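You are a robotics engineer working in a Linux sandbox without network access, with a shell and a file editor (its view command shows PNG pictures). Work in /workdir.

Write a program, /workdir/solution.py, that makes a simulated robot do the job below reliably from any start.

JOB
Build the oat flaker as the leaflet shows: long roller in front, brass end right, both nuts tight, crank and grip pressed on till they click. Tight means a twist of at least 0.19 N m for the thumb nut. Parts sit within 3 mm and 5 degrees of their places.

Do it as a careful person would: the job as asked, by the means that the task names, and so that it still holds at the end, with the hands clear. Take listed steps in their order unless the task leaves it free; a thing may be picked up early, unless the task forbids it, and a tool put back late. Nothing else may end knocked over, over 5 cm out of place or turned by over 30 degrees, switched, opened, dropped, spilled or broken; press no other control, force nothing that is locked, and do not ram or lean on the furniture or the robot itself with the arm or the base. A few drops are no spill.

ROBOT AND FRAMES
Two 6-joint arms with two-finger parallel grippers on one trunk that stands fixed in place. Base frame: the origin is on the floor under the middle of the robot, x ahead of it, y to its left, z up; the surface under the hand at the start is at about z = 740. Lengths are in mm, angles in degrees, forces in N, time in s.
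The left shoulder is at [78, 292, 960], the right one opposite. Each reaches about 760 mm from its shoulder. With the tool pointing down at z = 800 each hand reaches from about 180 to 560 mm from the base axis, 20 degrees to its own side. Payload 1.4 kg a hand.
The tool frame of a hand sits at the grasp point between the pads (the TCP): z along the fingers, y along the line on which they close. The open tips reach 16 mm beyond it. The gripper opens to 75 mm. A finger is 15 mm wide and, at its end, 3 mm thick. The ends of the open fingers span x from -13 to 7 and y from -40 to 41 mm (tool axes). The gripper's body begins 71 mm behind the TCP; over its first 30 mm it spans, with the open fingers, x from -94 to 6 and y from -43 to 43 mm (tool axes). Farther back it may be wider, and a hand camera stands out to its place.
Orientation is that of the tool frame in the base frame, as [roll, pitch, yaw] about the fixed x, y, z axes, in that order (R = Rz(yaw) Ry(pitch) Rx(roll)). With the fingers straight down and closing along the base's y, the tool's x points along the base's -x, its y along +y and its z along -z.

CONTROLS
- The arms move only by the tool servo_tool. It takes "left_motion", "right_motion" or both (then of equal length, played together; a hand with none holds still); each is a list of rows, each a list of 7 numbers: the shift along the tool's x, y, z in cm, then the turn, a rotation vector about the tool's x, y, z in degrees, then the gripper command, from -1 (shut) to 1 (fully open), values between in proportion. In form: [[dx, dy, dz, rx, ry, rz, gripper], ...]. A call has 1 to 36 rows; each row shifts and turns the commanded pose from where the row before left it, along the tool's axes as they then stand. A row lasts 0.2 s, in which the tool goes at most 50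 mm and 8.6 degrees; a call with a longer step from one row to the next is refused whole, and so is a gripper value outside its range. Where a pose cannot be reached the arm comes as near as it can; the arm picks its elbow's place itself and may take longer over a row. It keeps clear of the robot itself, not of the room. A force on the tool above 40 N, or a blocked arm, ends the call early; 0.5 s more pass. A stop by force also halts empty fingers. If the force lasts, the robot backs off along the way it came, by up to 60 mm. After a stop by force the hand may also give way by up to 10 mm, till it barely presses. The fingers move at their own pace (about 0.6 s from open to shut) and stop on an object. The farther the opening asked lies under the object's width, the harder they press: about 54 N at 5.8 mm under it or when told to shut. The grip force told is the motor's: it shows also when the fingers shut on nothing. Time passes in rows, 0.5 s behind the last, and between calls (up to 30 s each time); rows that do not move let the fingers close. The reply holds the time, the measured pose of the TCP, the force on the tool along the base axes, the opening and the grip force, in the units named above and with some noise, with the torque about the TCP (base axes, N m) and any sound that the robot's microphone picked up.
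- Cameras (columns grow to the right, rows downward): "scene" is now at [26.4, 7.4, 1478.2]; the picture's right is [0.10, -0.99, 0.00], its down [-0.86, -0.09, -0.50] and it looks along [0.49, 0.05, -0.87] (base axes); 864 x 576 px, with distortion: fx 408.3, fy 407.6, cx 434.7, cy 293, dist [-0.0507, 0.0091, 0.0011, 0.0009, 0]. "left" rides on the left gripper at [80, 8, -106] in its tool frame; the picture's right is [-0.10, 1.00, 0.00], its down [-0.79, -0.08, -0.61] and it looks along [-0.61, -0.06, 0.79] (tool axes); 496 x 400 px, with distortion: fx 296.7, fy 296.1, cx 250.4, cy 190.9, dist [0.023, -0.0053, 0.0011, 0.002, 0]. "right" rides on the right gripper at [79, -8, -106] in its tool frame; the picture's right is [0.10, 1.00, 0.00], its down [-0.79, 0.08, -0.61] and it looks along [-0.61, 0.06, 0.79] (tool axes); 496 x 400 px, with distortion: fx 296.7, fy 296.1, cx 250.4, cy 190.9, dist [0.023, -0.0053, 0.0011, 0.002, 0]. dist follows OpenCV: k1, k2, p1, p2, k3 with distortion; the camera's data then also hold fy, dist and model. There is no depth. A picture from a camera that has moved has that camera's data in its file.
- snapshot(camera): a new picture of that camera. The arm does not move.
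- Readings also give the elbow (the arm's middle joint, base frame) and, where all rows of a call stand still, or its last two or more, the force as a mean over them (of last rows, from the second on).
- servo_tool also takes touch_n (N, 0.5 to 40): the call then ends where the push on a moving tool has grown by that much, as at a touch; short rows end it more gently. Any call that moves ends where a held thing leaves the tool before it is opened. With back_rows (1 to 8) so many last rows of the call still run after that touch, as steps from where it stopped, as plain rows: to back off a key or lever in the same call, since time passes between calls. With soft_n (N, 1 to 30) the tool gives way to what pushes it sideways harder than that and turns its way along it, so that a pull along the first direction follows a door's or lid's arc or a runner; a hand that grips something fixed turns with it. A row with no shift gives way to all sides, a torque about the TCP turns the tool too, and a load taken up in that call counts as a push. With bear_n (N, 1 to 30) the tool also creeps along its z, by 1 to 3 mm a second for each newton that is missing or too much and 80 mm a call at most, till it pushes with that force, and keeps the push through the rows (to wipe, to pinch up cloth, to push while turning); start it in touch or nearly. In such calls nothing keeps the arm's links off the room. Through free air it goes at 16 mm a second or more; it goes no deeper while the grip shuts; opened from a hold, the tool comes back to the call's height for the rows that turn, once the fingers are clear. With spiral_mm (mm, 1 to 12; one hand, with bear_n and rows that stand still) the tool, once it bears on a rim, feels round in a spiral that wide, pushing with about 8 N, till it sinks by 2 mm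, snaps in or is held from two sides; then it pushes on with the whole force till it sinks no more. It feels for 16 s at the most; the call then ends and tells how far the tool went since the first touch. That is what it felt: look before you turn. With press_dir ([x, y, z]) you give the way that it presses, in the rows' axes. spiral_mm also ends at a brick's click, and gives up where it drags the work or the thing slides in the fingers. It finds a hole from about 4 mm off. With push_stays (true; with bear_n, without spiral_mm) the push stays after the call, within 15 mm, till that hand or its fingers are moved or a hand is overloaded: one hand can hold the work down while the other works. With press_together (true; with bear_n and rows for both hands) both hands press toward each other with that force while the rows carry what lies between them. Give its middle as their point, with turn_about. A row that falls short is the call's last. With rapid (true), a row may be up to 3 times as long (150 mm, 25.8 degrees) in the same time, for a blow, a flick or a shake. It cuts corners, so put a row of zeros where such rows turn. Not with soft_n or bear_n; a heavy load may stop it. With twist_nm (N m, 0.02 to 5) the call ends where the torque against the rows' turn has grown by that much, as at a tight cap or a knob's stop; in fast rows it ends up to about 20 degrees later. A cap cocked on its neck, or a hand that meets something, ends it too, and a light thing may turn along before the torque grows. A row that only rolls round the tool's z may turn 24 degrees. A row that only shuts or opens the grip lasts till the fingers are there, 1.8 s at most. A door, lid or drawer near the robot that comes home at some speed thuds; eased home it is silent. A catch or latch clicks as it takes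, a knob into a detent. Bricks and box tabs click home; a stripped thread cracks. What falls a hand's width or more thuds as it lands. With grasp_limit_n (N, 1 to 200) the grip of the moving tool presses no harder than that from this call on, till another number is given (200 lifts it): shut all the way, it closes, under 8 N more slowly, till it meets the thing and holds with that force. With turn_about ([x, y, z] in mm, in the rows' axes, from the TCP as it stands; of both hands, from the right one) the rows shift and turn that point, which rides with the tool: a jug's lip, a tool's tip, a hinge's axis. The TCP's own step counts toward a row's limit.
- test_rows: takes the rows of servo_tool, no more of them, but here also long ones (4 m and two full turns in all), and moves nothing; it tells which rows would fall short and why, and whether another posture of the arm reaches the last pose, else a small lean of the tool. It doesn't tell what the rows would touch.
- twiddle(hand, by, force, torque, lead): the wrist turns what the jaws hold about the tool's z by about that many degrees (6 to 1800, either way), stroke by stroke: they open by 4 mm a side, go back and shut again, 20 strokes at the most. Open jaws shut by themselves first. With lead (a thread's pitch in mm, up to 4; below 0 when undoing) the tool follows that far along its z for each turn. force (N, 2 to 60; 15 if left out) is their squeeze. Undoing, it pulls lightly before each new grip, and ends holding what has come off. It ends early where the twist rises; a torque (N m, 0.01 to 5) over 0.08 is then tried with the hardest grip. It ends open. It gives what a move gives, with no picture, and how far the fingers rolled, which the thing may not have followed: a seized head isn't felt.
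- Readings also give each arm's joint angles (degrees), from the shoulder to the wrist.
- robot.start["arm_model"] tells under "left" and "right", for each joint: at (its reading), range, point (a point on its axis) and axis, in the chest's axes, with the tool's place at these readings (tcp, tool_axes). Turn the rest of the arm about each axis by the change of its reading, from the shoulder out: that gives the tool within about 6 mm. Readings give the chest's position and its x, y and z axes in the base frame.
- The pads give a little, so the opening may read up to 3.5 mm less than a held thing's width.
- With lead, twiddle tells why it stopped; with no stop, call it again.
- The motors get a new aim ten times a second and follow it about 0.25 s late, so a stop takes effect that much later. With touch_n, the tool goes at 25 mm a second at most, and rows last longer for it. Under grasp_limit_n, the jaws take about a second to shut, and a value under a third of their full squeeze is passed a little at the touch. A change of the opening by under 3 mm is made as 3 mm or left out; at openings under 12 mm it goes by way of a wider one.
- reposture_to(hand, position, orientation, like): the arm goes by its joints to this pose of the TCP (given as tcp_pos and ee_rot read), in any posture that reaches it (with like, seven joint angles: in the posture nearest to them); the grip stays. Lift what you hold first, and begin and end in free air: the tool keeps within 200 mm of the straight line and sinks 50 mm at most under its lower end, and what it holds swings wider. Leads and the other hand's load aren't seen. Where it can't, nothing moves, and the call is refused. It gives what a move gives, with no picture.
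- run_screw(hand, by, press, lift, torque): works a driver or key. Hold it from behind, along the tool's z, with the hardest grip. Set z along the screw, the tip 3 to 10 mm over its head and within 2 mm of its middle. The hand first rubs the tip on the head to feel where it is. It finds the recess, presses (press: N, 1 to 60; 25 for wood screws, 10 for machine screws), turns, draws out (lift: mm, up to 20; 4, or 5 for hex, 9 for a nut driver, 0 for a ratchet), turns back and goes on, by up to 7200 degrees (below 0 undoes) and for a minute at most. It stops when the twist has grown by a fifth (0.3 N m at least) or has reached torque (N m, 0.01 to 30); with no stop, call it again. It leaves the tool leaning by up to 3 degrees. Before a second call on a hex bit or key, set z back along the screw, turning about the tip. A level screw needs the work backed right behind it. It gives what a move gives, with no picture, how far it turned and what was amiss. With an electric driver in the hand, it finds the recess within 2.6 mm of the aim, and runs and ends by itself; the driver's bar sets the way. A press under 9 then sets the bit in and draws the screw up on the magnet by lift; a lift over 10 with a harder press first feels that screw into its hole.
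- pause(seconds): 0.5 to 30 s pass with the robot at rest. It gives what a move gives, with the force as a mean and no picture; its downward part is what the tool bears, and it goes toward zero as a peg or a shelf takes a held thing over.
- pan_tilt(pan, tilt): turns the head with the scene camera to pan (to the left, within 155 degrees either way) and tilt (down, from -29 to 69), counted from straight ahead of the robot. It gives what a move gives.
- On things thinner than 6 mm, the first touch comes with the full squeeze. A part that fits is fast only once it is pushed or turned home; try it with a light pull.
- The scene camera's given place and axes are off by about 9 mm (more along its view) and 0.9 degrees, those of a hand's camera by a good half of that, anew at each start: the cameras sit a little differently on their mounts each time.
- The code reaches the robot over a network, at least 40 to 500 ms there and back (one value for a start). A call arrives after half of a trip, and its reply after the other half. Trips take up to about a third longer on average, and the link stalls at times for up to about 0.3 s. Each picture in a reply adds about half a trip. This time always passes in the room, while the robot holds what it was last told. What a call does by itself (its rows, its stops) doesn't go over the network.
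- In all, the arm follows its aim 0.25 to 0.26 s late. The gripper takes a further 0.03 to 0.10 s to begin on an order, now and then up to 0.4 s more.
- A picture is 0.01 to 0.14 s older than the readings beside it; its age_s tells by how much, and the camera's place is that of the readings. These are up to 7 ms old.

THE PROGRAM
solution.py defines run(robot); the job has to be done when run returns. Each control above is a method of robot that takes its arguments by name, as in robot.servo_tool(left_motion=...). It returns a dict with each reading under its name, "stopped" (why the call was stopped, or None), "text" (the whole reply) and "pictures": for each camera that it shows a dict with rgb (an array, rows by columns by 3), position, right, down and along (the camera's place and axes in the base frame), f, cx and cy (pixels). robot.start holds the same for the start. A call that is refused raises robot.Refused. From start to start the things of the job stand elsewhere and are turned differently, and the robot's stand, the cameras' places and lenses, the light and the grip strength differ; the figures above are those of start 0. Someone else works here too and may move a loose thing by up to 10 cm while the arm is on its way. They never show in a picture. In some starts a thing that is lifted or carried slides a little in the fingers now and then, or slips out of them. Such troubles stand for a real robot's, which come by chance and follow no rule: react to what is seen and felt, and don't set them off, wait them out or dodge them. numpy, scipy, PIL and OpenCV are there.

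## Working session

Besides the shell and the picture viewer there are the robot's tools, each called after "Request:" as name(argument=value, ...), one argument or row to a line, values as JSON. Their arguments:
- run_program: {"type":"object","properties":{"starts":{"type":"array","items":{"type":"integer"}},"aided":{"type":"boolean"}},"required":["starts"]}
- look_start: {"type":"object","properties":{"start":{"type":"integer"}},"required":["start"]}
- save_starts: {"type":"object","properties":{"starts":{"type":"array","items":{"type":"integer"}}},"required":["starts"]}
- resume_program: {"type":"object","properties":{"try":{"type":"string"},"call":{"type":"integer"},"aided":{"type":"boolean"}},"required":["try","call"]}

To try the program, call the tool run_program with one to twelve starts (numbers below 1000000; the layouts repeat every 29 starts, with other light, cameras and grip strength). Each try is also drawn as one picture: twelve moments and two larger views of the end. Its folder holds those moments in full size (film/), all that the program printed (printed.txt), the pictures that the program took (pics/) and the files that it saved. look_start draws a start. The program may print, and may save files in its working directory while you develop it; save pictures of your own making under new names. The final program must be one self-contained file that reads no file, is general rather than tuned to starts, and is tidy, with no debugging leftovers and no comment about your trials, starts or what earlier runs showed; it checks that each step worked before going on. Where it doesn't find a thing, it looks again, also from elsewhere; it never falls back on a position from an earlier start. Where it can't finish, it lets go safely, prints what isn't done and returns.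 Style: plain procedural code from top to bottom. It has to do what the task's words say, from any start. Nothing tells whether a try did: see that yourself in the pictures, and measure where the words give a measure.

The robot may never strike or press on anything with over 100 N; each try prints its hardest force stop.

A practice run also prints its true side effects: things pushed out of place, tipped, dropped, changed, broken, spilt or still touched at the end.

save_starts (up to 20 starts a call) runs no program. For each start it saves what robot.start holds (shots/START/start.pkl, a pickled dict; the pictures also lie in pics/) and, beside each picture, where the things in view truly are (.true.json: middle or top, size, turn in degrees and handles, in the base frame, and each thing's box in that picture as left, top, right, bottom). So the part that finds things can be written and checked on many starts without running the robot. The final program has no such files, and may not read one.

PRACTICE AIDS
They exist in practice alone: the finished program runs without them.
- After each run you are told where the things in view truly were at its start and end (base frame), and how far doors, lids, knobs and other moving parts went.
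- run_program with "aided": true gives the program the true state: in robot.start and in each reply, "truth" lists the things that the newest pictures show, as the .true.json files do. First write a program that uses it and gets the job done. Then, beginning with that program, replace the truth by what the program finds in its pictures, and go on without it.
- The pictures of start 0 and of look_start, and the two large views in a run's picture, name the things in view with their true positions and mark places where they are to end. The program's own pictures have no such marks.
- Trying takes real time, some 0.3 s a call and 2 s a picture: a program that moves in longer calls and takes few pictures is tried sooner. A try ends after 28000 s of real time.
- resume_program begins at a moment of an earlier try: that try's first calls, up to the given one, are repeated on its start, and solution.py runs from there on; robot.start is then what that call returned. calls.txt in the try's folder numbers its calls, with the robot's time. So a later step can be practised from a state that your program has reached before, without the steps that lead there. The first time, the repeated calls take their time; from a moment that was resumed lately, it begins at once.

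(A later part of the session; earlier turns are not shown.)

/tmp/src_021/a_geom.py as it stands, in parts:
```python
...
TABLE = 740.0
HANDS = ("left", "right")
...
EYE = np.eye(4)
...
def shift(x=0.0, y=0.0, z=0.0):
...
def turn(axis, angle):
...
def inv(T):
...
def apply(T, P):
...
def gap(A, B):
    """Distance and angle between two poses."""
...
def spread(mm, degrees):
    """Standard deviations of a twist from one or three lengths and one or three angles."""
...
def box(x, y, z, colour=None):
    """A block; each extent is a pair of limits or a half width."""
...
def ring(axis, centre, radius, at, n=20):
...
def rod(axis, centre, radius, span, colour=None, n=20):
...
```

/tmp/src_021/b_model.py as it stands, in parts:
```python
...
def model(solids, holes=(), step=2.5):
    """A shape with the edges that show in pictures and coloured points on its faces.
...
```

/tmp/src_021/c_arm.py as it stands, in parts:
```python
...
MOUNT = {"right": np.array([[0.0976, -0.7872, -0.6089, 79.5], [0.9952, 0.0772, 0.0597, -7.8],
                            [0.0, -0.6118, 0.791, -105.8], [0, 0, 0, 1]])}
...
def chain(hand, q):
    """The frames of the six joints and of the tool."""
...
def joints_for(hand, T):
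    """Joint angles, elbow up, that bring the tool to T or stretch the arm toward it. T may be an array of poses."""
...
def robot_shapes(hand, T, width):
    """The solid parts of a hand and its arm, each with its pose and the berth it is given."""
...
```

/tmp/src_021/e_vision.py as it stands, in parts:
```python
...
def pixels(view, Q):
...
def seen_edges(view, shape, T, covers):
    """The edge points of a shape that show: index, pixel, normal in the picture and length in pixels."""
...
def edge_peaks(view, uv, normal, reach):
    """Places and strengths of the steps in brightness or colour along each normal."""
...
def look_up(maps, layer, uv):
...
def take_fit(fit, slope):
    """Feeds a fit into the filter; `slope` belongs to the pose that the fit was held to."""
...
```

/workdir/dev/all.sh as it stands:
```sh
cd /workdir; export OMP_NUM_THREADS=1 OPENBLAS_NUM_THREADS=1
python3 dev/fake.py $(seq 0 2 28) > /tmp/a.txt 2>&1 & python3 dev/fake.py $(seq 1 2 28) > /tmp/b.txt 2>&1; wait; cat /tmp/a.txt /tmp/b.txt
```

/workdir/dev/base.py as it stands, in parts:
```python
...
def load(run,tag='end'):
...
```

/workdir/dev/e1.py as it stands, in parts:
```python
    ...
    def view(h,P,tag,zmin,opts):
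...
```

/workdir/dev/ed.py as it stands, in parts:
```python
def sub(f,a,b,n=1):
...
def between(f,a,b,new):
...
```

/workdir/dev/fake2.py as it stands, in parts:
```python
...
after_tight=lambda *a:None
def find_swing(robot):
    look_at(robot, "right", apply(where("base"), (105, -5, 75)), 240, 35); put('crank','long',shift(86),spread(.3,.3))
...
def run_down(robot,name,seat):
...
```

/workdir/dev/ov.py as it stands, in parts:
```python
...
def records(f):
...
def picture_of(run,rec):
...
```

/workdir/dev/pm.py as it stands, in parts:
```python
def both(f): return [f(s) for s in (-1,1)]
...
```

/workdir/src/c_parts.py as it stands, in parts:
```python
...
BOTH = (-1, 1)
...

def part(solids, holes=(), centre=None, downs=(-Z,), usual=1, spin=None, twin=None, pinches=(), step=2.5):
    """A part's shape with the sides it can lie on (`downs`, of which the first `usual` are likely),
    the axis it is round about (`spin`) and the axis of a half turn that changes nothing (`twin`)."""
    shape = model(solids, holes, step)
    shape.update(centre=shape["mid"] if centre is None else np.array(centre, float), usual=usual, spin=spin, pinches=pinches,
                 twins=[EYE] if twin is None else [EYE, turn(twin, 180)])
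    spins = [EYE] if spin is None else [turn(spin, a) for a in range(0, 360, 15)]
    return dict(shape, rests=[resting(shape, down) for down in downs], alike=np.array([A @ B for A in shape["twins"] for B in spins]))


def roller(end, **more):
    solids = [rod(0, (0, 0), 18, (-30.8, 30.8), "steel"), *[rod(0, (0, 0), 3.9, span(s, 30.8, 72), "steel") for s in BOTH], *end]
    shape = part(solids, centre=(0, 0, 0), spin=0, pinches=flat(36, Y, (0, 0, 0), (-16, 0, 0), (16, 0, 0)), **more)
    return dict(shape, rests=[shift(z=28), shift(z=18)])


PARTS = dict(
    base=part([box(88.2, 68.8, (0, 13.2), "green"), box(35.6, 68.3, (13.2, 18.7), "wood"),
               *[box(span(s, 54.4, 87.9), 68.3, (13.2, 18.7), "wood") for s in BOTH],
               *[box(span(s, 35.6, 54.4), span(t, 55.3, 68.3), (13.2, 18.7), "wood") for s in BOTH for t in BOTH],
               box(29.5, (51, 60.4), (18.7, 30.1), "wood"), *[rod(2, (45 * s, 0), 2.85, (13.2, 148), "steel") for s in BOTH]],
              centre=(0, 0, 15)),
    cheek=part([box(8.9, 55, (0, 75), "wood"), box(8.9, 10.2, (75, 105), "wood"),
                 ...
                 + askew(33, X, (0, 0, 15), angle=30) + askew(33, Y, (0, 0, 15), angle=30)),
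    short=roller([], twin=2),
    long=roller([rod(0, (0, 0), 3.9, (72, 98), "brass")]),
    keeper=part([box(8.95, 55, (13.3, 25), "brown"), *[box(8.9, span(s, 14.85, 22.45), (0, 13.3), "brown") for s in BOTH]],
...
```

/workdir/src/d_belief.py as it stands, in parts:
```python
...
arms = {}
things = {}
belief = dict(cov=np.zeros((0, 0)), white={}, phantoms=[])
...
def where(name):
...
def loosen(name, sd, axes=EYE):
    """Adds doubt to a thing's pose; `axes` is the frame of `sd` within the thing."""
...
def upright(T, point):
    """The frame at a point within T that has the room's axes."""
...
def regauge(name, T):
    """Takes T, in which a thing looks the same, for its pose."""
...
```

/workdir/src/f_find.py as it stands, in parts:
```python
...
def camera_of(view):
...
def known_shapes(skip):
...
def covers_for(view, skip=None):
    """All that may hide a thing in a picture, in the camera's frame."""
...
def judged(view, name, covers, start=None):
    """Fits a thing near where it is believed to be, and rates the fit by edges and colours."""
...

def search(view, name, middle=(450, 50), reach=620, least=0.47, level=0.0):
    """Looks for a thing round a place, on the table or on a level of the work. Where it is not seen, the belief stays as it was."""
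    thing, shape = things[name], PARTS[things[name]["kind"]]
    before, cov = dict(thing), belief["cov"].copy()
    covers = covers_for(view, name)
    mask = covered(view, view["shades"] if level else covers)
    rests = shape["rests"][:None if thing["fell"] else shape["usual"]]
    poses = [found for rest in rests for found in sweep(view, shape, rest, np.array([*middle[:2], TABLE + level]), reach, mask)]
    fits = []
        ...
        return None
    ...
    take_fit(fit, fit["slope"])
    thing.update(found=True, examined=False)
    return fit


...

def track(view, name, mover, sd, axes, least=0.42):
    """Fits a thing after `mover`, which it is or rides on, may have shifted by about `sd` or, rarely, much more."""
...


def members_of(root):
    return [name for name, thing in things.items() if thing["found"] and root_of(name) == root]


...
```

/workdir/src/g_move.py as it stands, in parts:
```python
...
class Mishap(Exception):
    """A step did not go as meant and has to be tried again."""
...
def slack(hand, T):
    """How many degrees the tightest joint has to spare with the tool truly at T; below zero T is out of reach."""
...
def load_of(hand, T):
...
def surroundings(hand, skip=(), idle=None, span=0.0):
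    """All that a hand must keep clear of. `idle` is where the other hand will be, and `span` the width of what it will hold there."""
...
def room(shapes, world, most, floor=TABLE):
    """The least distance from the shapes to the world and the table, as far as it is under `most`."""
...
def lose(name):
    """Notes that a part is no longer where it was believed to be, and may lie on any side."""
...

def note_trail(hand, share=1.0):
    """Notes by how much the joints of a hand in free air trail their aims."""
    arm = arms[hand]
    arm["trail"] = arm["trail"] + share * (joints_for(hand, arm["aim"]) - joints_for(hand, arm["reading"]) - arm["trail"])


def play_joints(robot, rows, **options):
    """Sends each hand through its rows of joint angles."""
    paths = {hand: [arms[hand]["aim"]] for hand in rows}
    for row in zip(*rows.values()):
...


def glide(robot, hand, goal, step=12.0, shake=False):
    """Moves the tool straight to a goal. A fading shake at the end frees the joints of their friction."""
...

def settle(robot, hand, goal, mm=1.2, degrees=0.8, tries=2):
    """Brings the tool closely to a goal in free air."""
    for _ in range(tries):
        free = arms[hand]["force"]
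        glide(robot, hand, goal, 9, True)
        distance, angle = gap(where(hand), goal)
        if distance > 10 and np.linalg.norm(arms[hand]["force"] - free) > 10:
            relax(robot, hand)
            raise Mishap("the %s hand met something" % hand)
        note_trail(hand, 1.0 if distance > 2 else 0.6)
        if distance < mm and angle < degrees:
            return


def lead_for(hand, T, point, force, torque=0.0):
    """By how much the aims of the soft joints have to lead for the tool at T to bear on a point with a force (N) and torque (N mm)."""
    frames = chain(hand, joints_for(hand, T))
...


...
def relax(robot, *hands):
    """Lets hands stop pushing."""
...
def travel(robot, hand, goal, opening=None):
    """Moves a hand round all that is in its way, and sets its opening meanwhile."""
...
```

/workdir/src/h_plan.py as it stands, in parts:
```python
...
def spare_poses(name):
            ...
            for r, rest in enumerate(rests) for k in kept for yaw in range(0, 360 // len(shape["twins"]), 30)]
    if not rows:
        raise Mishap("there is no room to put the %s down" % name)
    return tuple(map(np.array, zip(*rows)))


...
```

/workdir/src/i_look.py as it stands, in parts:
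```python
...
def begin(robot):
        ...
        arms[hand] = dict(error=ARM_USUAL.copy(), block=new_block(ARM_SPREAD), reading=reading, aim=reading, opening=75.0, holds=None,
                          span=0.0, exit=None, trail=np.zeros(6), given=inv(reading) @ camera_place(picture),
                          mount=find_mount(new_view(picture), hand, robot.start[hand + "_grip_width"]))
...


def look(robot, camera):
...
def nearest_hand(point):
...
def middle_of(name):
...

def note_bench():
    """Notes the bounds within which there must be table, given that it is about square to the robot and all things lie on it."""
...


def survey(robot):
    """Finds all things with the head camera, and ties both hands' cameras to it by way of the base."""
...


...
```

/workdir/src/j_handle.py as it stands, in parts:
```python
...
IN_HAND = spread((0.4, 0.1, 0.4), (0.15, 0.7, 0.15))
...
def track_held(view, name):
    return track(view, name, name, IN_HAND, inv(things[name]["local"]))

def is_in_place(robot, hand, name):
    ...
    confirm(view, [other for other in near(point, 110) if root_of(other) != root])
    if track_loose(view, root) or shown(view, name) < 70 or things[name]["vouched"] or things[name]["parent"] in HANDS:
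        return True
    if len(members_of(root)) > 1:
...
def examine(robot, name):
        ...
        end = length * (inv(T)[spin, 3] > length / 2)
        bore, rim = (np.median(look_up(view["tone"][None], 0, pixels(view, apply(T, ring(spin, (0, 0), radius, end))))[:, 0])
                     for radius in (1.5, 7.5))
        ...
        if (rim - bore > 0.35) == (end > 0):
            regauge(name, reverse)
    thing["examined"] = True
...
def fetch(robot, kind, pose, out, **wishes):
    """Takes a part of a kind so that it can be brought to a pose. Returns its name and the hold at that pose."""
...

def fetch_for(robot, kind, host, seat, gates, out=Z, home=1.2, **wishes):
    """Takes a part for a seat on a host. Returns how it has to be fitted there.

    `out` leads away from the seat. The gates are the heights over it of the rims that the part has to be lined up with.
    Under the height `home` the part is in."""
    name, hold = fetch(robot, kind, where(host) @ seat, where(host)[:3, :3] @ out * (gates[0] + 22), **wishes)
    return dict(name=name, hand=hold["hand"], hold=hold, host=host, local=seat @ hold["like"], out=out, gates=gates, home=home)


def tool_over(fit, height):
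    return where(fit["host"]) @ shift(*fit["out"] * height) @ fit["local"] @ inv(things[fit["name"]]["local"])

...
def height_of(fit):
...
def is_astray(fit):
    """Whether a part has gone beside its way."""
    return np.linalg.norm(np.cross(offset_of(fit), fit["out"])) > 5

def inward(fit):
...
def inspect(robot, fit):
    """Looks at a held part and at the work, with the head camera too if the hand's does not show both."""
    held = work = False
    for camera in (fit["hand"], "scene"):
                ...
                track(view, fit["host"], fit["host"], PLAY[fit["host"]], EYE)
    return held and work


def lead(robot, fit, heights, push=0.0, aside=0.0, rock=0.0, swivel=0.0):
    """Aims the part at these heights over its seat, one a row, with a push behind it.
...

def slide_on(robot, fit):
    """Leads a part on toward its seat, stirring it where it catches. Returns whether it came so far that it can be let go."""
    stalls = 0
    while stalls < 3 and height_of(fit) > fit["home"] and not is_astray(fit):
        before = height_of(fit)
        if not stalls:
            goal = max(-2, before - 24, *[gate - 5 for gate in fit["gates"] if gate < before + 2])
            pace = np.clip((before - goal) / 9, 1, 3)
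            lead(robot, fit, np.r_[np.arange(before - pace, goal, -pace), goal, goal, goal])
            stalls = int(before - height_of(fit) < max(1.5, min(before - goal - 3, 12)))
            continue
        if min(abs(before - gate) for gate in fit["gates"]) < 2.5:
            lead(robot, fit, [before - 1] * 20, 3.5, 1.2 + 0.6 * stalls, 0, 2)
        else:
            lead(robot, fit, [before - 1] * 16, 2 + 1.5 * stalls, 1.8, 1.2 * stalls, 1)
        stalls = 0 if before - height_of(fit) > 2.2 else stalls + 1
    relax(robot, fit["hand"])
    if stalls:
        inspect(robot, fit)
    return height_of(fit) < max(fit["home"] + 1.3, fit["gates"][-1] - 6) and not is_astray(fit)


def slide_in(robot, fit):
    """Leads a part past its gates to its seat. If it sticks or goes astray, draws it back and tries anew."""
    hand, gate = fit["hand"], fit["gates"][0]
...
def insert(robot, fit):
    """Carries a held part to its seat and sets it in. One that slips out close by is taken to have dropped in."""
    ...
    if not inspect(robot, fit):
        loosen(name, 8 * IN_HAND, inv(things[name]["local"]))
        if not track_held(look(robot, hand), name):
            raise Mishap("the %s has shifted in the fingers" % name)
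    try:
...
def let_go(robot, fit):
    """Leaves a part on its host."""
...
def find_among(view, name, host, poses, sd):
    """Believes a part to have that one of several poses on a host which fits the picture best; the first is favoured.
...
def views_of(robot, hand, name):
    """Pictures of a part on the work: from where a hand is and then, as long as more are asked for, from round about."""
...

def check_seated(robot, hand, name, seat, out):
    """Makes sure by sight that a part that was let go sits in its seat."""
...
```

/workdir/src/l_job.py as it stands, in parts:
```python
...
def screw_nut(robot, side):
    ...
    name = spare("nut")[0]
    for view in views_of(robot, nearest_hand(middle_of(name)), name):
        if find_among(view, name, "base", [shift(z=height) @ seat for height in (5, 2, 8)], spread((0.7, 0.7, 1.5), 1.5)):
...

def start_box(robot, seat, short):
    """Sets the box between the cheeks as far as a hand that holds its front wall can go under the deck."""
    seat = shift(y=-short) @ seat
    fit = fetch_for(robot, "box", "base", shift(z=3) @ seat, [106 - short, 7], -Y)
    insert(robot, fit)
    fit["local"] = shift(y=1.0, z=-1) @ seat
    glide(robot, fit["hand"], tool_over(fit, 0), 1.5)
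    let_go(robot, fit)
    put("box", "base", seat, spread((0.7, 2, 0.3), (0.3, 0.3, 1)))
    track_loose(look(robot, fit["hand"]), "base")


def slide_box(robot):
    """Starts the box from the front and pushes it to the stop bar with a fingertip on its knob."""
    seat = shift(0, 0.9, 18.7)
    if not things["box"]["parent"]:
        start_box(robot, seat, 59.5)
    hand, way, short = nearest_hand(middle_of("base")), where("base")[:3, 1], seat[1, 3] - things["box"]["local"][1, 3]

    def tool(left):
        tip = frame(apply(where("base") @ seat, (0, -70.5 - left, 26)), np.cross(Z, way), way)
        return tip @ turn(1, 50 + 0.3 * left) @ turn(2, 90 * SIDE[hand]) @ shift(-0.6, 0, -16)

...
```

View /tmp/m1.png

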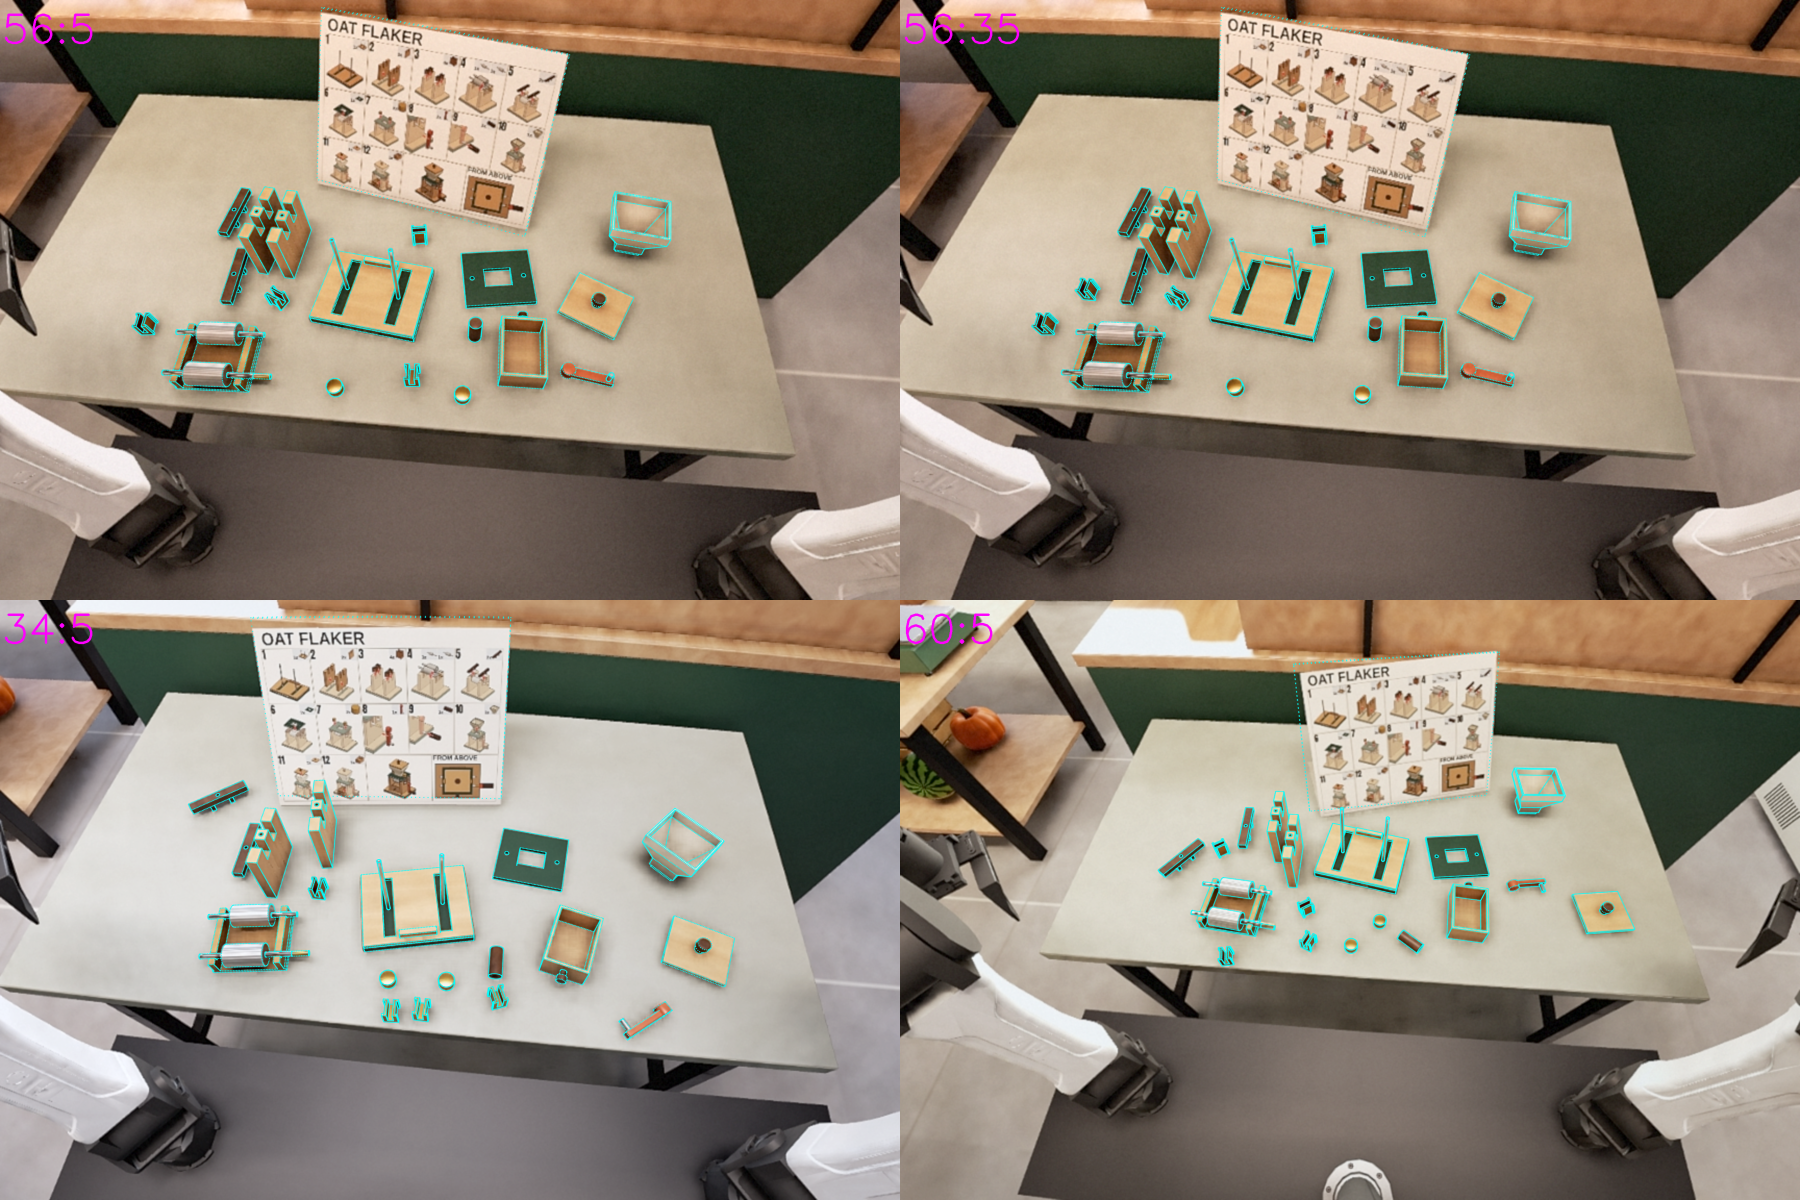

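```bash
cd /workdir; cp -r src /tmp/src_022; cat > /tmp/e.py <<'E'
exec(open('/workdir/dev/ed.py').read())
# marks
sub('src/c_parts.py','''def part(solids, holes=(), centre=None, downs=(-Z,), usual=1, spin=None, twin=None, pinches=(), step=2.5):
    """A part's shape with the sides it can lie on (`downs`, of which the first `usual` are likely),
    the axis it is round about (`spin`) and the axis of a half turn that changes nothing (`twin`)."""
    shape = model(solids, holes, step)
    shape.update(centre=shape["mid"] if centre is None else np.array(centre, float), usual=usual, spin=spin, pinches=pinches,
                 twins=[EYE] if twin is None else [EYE, turn(twin, 180)])''','''def part(solids, holes=(), centre=None, downs=(-Z,), usual=1, spin=None, twin=None, mark=None, pinches=(), step=2.5):
    """A part's shape with the sides it can lie on (`downs`, of which the first `usual` are likely), the axis it is round about (`spin`),
    and the axis of a half turn that changes nothing (`twin`) or the one solid that shows a half turn about z (`mark`)."""
    shape = model(solids + [mark] if mark else solids, holes, step)
    shape.update(centre=shape["mid"] if centre is None else np.array(centre, float), usual=usual, spin=spin, pinches=pinches,
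                 twins=[EYE] if twin is None else [EYE, turn(twin, 180)], mark=mark and model([mark]))''')
sub('src/c_parts.py','def roller(end, **more):','def roller(**more):')
sub('src/c_parts.py','"steel") for s in BOTH], *end]','"steel") for s in BOTH]]')
sub('src/c_parts.py','''               box(29.5, (51, 60.4), (18.7, 30.1), "wood"), *[rod(2, (45 * s, 0), 2.85, (13.2, 148), "steel") for s in BOTH]],
              centre=(0, 0, 15)),''','''               *[rod(2, (45 * s, 0), 2.85, (13.2, 148), "steel") for s in BOTH]],
              centre=(0, 0, 15), mark=box(29.5, (51, 60.4), (18.7, 30.1), "wood")),''')
sub('src/c_parts.py','roller([], twin=2)','roller(twin=2)')
sub('src/c_parts.py','roller([rod(0, (0, 0), 3.9, (72, 98), "brass")])','roller(mark=rod(0, (0, 0), 3.9, (72, 98), "brass"))')
sub('src/f_find.py','''def search(view, name,''','''def turn_about(view, name, margin):
    """Turns the belief about a loose part round if its mark shows better, by a margin, at the other end. Returns whether it did."""
    shape, scores = PARTS[things[name]["kind"]], []
    if not shape["mark"] or things[name]["parent"] or things[name]["placed"]:
        return False
    for T in inv(camera_of(view)) @ where(name) @ np.array([EYE, turn(2, 180)]):
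        index, uv, normal, length = seen_edges(view, shape["mark"], T, covers_for(view, name) + [(shape, T)])
        place, strength = edge_peaks(view, uv, normal, 3) if len(index) else np.zeros((2, 0, 1))
        scores.append(((strength * np.exp(-0.5 * (place / 1.2) ** 2)).max(1) @ length + 2) / (length.sum() + 5))
    log("MARK", name, "%.2f %.2f" % tuple(scores))
    if scores[1] > scores[0] + margin:
        regauge(name, where(name) @ turn(2, 180))
    return scores[1] > scores[0] + margin


def search(view, name,''')
sub('src/f_find.py','''    thing.update(found=True, examined=False)
    return fit''','''    thing.update(found=True, examined=False)
    turn_about(view, name, 0.0)
    return fit''')
between('src/f_find.py','def track(view, name, mover','def members_of','''def track(view, name, mover, sd, axes, *wider):
    """Fits a thing after `mover`, which it is or rides on, may have shifted by about `sd` or, rarely, by much more."""
    cov, covers, fit = belief["cov"], covers_for(view, name), None
    for doubt in (sd, 6 * sd, *wider):
        belief["cov"] = cov.copy()
        loosen(mover, doubt, axes)
        other = dict(judged(view, name, covers), cov=belief["cov"])
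        if not fit or other["trust"] > max(fit["trust"] + 0.04 + 20 / (other["length"] + 1), 0.47):
            fit = other
    belief["cov"] = fit["cov"]
    if fit["trust"] > 0.42:
        take_fit(fit, fit["slope"])
    return fit["trust"] > 0.42


''')
sub('src/j_handle.py','''LANE = ''','''SLID = spread((6.5, 0.4, 6.5), (0.6, 6, 0.6))
LANE = ''')
sub('src/j_handle.py','''    return track(view, name, name, IN_HAND, inv(things[name]["local"]))''','''    return track(view, name, name, IN_HAND, inv(things[name]["local"]), SLID)''')
sub('src/j_handle.py','''things[name]["parent"] in HANDS:
        return True''','''things[name]["parent"] in HANDS:
        return not turn_about(view, name, 0.25)''')
between('src/j_handle.py','        bore, rim = ','            regauge(name, reverse)','''        bore, rim = (np.mean([look_up(view["rgb"][None], 0, pixels(view, apply(T, ring(spin, (0, 0), radius, end)))) for radius in radii])
                     for radii in ((0.7, 1.5, 2.3), (6, 7, 8)))
        log("BORE end", end, "ratio %.2f" % (bore / rim), "eye", inv(T)[:3, 3])
        if (bore < 0.72 * rim) == (end > 0):
''')
between('src/i_look.py','def note_bench','def survey','''def note_bench(view):
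    """Notes the bounds within which there must be table, given that it is about square to the robot: as far as things lie on it
    and, at the sides, as far as the picture shows it unbroken."""
    feet = [P[:2] for shape, T in known_shapes(None) for P in apply(T, shape["points"]) if P[2] < TABLE + 15]
    for side in BOTH:
        ys = max(side * y for _, y in feet) + np.arange(0, 200, 4)
        lines = apply(inv(camera_of(view)), [[(x, side * y, TABLE) for y in ys] for x in range(380, 600, 10)])
        tone = look_up(cv2.blur(view["tone"], (3, 3))[None], 0, pixels(view, lines))
        whole = np.cumprod(np.linalg.norm(tone[:, 3:] - tone[:, :-3], axis=2) < 0.07, axis=1).sum(1)
        feet.append((480, side * (ys[int(np.median(whole))] - 40)))
    normals = np.array([turn(2, side + slant)[:2, 0] for side in range(0, 360, 90) for slant in (-6, 0, 6)])
    belief["bench"] = np.c_[normals, -(np.array(feet) @ normals.T).max(0)]


''')
sub('src/i_look.py','    note_bench()','    note_bench(view)')
sub('src/h_plan.py','''    if not rows:
        raise Mishap("there is no room to put the %s down" % name)
    return tuple(map(np.array, zip(*rows)))''','''    return np.reshape([row[0] for row in rows], (-1, 4, 4)), np.array([row[1] for row in rows])''')
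E
python3 /tmp/e.py; grep -n "track(" src/*.py | grep -v "^src/f_find.py.*def"; export OMP_NUM_THREADS=1 OPENBLAS_NUM_THREADS=1; cat > /tmp/a.py <<'E'
__name__='x'; exec(open('/workdir/dev/ov.py').read())
log=lambda *a:None
ims=[]
for run in sorted(os.listdir('/workdir/runs')):
    if not run.startswith(('021','022')): continue
    try: load(run,'00')
    except Exception: continue
    r=records('/workdir/runs/%s/looks.pkl'%run)[0]; v=dict(picture_of(run,r),rides='scene',mount=EYE,shades=[])
    feet=np.array([P[:2] for shape, T in known_shapes(None) for P in apply(T, shape["points"]) if P[2] < TABLE + 15])
    note_bench(v); B=belief['bench']; print(run,'left %.0f right %.0f'%(-B[4,2]-feet[:,1].max(),-B[10,2]+feet[:,1].min()),-B[4,2].round(),-B[10,2].round())
    g=np.array([(x,y,TABLE) for x in range(200,900,6) for y in range(-800,900,6)],float); g=g[(g[:,:2]@B[:,:2].T+B[:,2]).max(1)<0]
    im=v['rgb'][:,:,::-1].copy(); cv2.polylines(im,[cv2.convexHull(pixels(v,apply(inv(camera_of(v)),g)).round().astype(np.int32))],True,(0,0,255),2); ims.append(cv2.resize(im[40:480],None,fx=.52,fy=.52,interpolation=cv2.INTER_AREA))
ims+=[ims[0]*0]*(-len(ims)%4)
cv2.imwrite('/tmp/m1.png',np.vstack([np.hstack(ims[i:i+4]) for i in range(0,len(ims),4)]))
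E
python3 /tmp/a.py
```

```text
src/f_find.py:249:    seen = track(view, plainest, root, scale * ON_TABLE, upright(where(root), PARTS[things[root]["kind"]]["centre"]))
src/j_handle.py:11:    return track(view, name, name, IN_HAND, inv(things[name]["local"]), SLID)
src/j_handle.py:301:                track(view, fit["host"], fit["host"], PLAY[fit["host"]], EYE)
src/l_job.py:87:        track(view, name, name, spread((0.1, 0.1, 0.7), 0.1), EYE)
021_start14 left 104 right -0 727.0 395.0
021_start15 left 0 right 64 519.0 455.0
021_start16 left 124 right 148 610.0 570.0
021_start17 left 148 right 52 688.0 509.0
021_start18 left 124 right 84 719.0 445.0
021_start19 left 0 right 116 504.0 488.0
021_start21 left 0 right 20 481.0 398.0
021_start24 left 148 right 112 652.0 495.0
021_start25 left 108 right 132 685.0 510.0
021_start26 left 0 right -0 549.0 408.0
021_start27 left 148 right 136 680.0 463.0
021_start28 left 148 right 148 681.0 453.0
022_start32 left 104 right 128 590.0 607.0
022_start33 left 148 right 148 553.0 596.0
022_start34 left 148 right 72 706.0 489.0
022_start36 left 96 right -0 665.0 382.0
022_start37 left 148 right 148 666.0 480.0
022_start42 left 148 right 136 584.0 585.0
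022_start45 left 124 right 148 593.0 583.0
022_start46 left 148 right 52 710.0 496.0
022_start47 left 148 right 88 741.0 448.0
022_start56 left 148 right 140 704.0 434.0
022_start57 left 148 right 52 710.0 330.0
022_start60 left 144 right 64 605.0 591.0
```

View /tmp/m1.png

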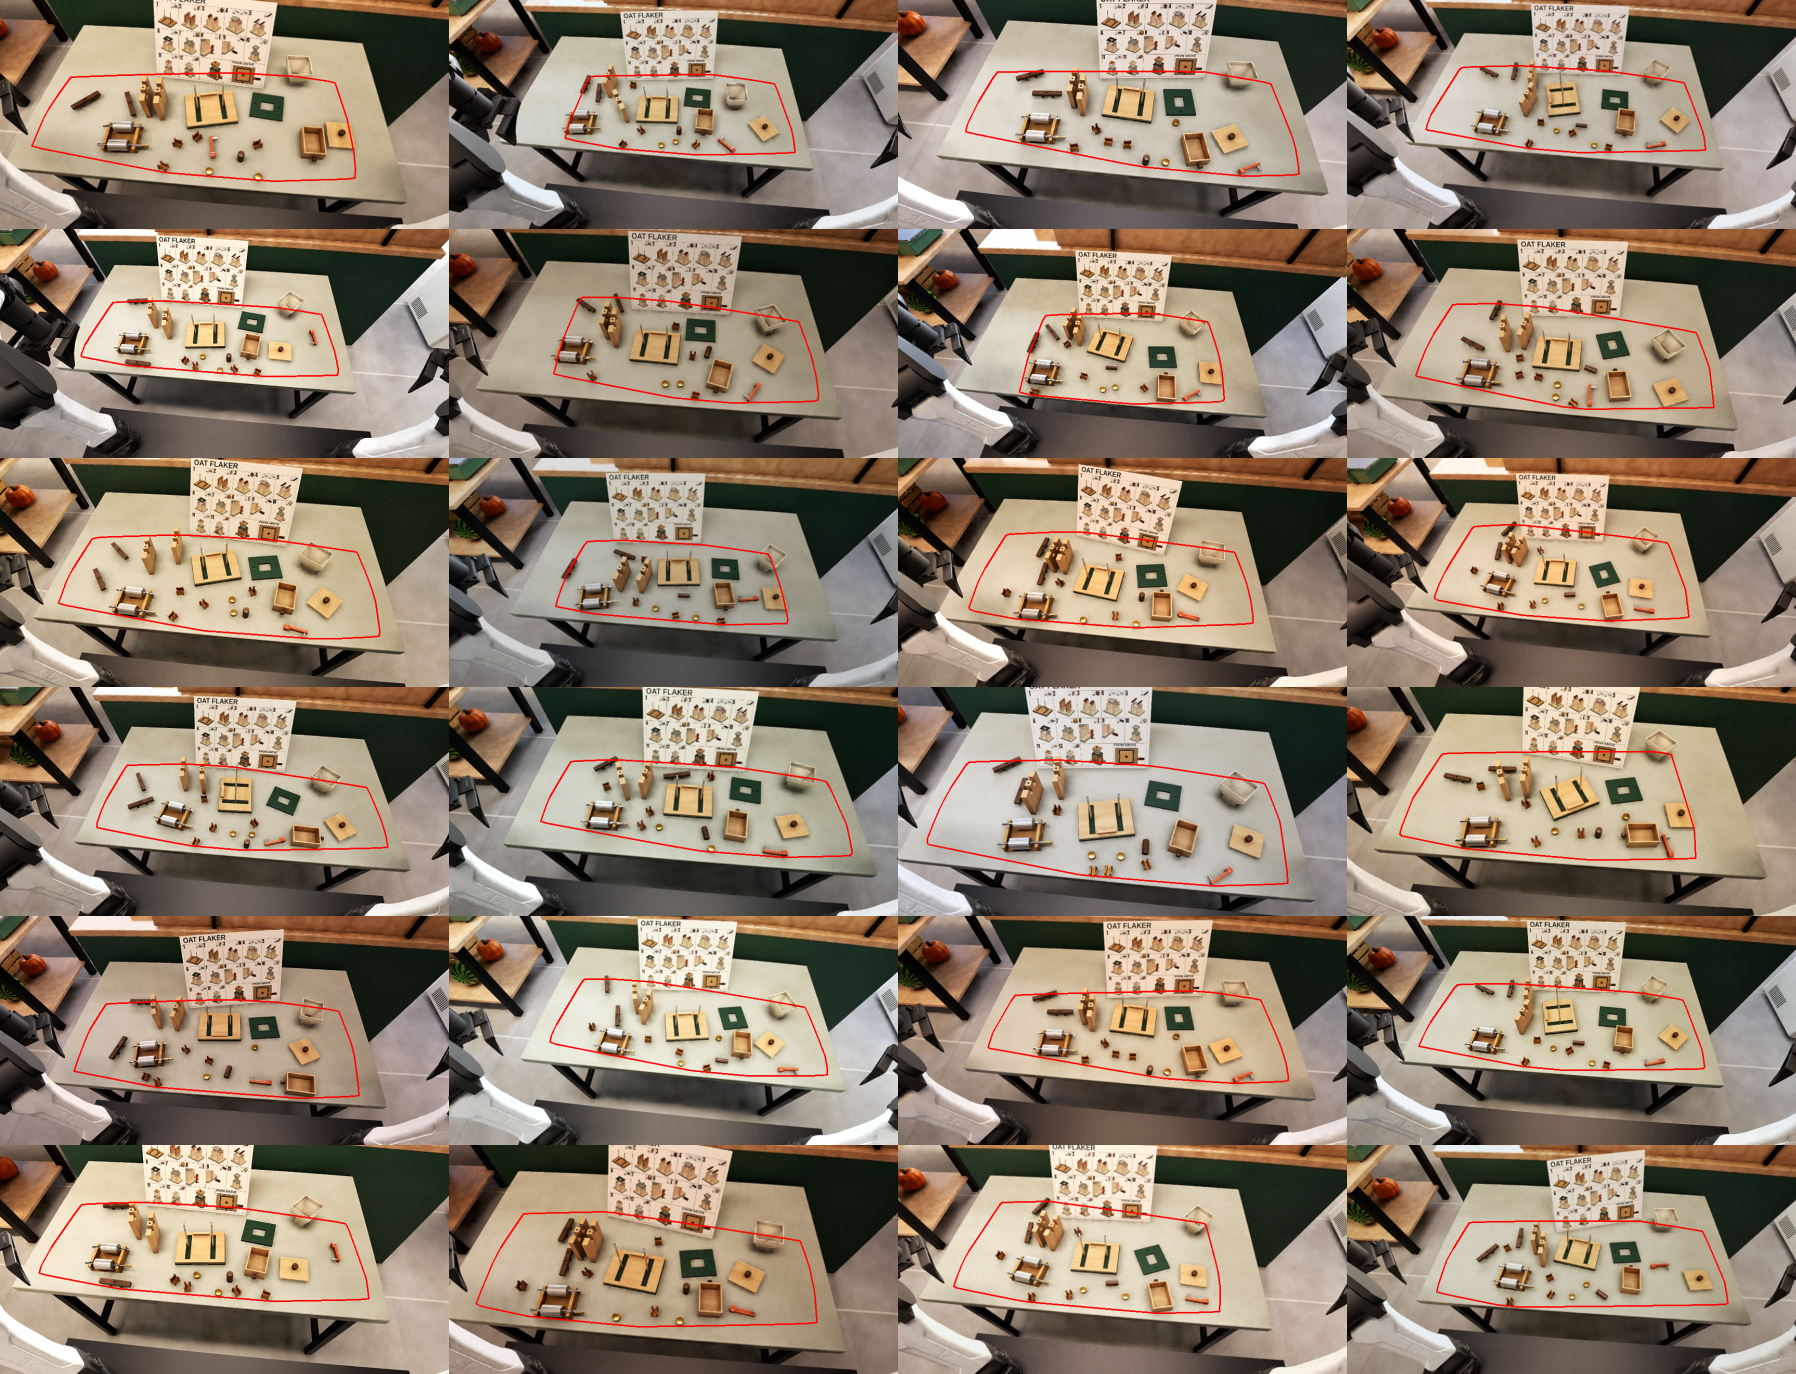

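```bash
cd /workdir; cat > /tmp/e.py <<'E'
exec(open('/workdir/dev/ed.py').read())
sub('src/i_look.py','int(np.median(whole))','int(np.percentile(whole, 75))')
between('src/g_move.py','def note_trail','def play_joints','''def note_trail(hand, share=1.0):
    """Notes by how much the joints of a hand trail their aims: all of it in free air, a share of it where it might touch something."""
    arm = arms[hand]
    arm["trail"] = arm["trail"] + share * (joints_for(hand, arm["aim"]) - joints_for(hand, arm["reading"]) - arm["trail"])
    if share == 1:
        arm["free"] = arm["trail"]


''')
between('src/g_move.py','def settle','def lead_for','''def settle(robot, hand, goal, mm=1.2, degrees=0.8, tries=2):
    """Brings the tool closely to a goal in free air."""
    arm = arms[hand]
    for _ in range(tries):
        glide(robot, hand, goal, 9, True)
        distance, angle = gap(where(hand), goal)
        if gap(chain(hand, joints_for(hand, arm["reading"]) + arm["free"])[-1], arm["aim"])[0] > 15:
            arm["trail"] = arm["free"]
            relax(robot, hand)
            raise Mishap("the %s hand met something" % hand)
        note_trail(hand, 0.95 if distance > 2 else 0.6)
        if distance < mm and angle < degrees:
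            return


''')
sub('src/i_look.py','trail=np.zeros(6), given','trail=np.zeros(6), free=np.zeros(6), given')
sub('dev/fake.py','trail=np.zeros(6),','trail=np.zeros(6),free=np.zeros(6),')
between('src/j_handle.py','def fetch_for','def tool_over','''def fetch_for(robot, kind, host, seat, gates, out=Z, home=1.2, **wishes):
    """Takes a part for a seat on a host. Returns how it has to be fitted there.

    `out` leads away from the seat. The gates are the heights over it of the rims that the part has to be lined up with.
    Under the height `home` the part is in. It may stray from its way by `leeway`, and is pushed with `push` where it catches."""
    name, hold = fetch(robot, kind, where(host) @ seat, where(host)[:3, :3] @ out * (gates[0] + 22), **wishes)
    return dict(name=name, hand=hold["hand"], hold=hold, host=host, local=seat @ hold["like"], out=out, gates=gates, home=home,
                leeway=5.0, push=3.5)


''')
sub('src/j_handle.py','fit["out"])) > 5','fit["out"])) > fit["leeway"]')
sub('src/j_handle.py','''with the head camera too if the hand's does not show both."""''','''with the head camera too if the hand's does not show both.
    Returns whether the part was seen."""''')
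sub('src/j_handle.py','    return held and work\n','    return held\n')
between('src/j_handle.py','def slide_on','def slide_in','''def slide_on(robot, fit):
    """Leads a part on toward its seat, stirring it where it catches. Returns whether it came so far that it can be let go."""
    stalls, lowest = 0, np.inf
    while stalls < 3 and height_of(fit) > fit["home"] and not is_astray(fit):
        before = height_of(fit)
        lowest, gate = min(lowest, before), next((k for k, gate in enumerate(fit["gates"]) if abs(before - gate) < 2.5), None)
        if not stalls:
            goal = max(-2, before - 24, *[gate - 5 for gate in fit["gates"] if gate < before + 2])
            pace = np.clip((before - goal) / 9, 1, 3)
            lead(robot, fit, np.r_[np.arange(before - pace, goal, -pace), goal, goal, goal])
            stalls = int(before - height_of(fit) < max(1.5, min(before - goal - 3, 12)))
            continue
        if gate is None:
            lead(robot, fit, [before - 1] * 16, fit["push"] + 1.5 * (stalls - 1), 1.8, 1.2 * stalls, 1)
        else:
            lead(robot, fit, [before - 1] * 20, fit["push"], 1.2 + 0.6 * stalls, 2.0 * (stalls - 1) * (gate > 0), 2)
        stalls = 0 if lowest - height_of(fit) > 2.2 else stalls + 1
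    relax(robot, fit["hand"])
    if stalls:
        inspect(robot, fit)
    return height_of(fit) < max(fit["home"] + 1.3, fit["gates"][-1] - 6) and not is_astray(fit)


''')
sub('src/j_handle.py','''        loosen(name, 8 * IN_HAND, inv(things[name]["local"]))
        if not track_held(look(robot, hand), name):
            raise Mishap("the %s has shifted in the fingers" % name)''','''        raise Mishap("the %s has shifted in the fingers" % name)''')
sub('src/j_handle.py','''def check_seated(''','''def spot_on(robot, hand, name, poses, sd):
    """Finds a part on the base in one of these poses."""
    if not any(find_among(view, name, "base", poses, sd) for view in views_of(robot, hand, name)):
        lose(name)
        raise Mishap("the %s is not where it was left" % name)


def check_seated(''')
between('src/l_job.py','    for view in views_of(robot, nearest_hand(middle_of(name)), name):','def find_swing','''    spot_on(robot, nearest_hand(middle_of(name)), name, [shift(z=height) @ seat for height in (5, 2, 8)], spread((0.7, 0.7, 1.5), 1.5))
    check_seated(robot, run_down(robot, name, seat), name, seat, Z)


''')
between('src/l_job.py','def start_box','def slide_box','''def start_box(robot, seat, short):
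    """Sets the box between the cheeks as far as a hand that holds its front wall can go under the deck.
    The hand's camera then looks past the work, so it is first turned toward it."""
    seat = shift(y=-short) @ seat
    fit = dict(fetch_for(robot, "box", "base", shift(z=6) @ seat, [106 - short, 7], -Y), leeway=14.0, push=2.0)
    hand = fit["hand"]
    T, world = tool_over(fit, 126 - short), surroundings(hand)
    turned = [T @ upright(T, 0 * Z) @ turn(2, angle) @ inv(upright(T, 0 * Z)) for angle in range(-30, 31, 6)]
    turned = [U for U in turned if slack(hand, U) > 1 and room(load_of(hand, U) + robot_shapes(hand, U, 4), world, 7) >= 7]
    travel(robot, hand, max(turned, key=lambda U: (U @ MOUNT[hand])[:3, 2] @ inward(fit), default=T))
    for _ in range(2):
        inspect(robot, fit)
    insert(robot, fit)
    if arms[hand]["holds"]:
        inspect(robot, fit)
        fit["local"] = shift(y=1.0, z=-1) @ seat
        glide(robot, hand, tool_over(fit, 0), 1.5)
    let_go(robot, fit)
    spot_on(robot, hand, "box", [seat], spread((0.7, 4, 0.3), (0.3, 0.3, 1)))


''')
E
python3 /tmp/e.py; python3 dev/undef.py; cat dev/fake2.py; cat dev/all.sh; cat dev/seat.py | head -40; cat dev/trace.txt
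```

```text
unused ['_begin', 'after_tight', 'finger_shape', 'mount_bearing', 'os', 'screw_nut']
log=lambda *a:None
bearing_on=lambda hand,T,*a:joint_aim(hand,T)
track=lambda *a:True
def examine(robot,name):
    p=middle_of(name); h=nearest_hand(p); park(robot,OTHER[h]); look_at(robot,h,p,150+1.5*PARTS[things[name]['kind']]['radius'],0); things[name]['examined']=True; OUT.append('E')
after_tight=lambda *a:None
def find_swing(robot):
    look_at(robot, "right", apply(where("base"), (105, -5, 75)), 240, 35); put('crank','long',shift(86),spread(.3,.3))
_rd,_ns,_pc,_pp=run_down,nut_stroke,press_home,press_pose
TW=[0]
def twist_felt(hand): TW[0]+=.2; return TW[0]
def run_down(robot,name,seat):
    W.update(left=24,right=24); TW[0]=0; h=_rd(robot,name,seat); W.clear(); return h
def nut_stroke(name,seat):
    h,g=_ns(name,seat); OUT.append('N%s%d'%(h[0],len(g)*6)); return h,g
def press_pose(hand,name,point,way):
    T=_pp(hand,name,point,way); OUT.append('P%s%d/%.2f'%(hand[0],np.degrees(np.arccos(min(1,T[:3,2]@way))),np.linalg.norm(lead_for(hand,T,point,way)[3:]))); return T
def press_home(robot,*a): _pc(robot,*a); belief['clicked']=True
cd /workdir; export OMP_NUM_THREADS=1 OPENBLAS_NUM_THREADS=1
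python3 dev/fake.py $(seq 0 2 28) > /tmp/a.txt 2>&1 & python3 dev/fake.py $(seq 1 2 28) > /tmp/b.txt 2>&1; wait; cat /tmp/a.txt /tmp/b.txt
# seat.py RUNGLOB : quality of height hypotheses in the pictures of check_seated
src=open('/workdir/dev/ov.py').read(); exec(src[:src.index("if __name__")])
import re
for d in sorted(glob.glob('/workdir/runs/'+sys.argv[1])):
    run=os.path.basename(d); R={r['call']:r for r in records(d+'/looks.pkl')}; row=[]
    for l in open(d+'/log.txt'):
        m=re.match(r'\s*(\d+)\s+\d+\s+check_seated <(.*?)>',l)
        if not m or '->' in l: continue
        r=R.get(int(m[1])+1); n=m[2]
        if r is None or n not in r['things']: continue
        v=picture_of(run,r); h=r['rides']; k,T,_=r['things'][n]
        cov=[(s,inv(r['mount'])@U) for s,U in own_shades(h,r['width'][h])]+[(PARTS[kk],U) for nn,(kk,U,p) in r['things'].items() if nn!=n and apply(U,PARTS[kk]['mid'])[2]>-PARTS[kk]['radius']]
        up=r['things']['base'][1][:3,2]
        q=[match_shape(v,PARTS[k],shift(*up*z)@T,np.diag(spread(.6,.7)**2),cov)['quality'] for z in (0,3,6,12)]
        row.append('%s %s'%(k[:3],'/'.join('%d'%(100*x) for x in q)))
    print(run[4:],' | '.join(row))
look_at slide_base recover put_away slide_in slide_on line_up slip_on find_swing start_box clear reach_for run_down press_home touch uncover is_in_place examine hand_over haul
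tie_in plan_slide lead find_among meeting
```

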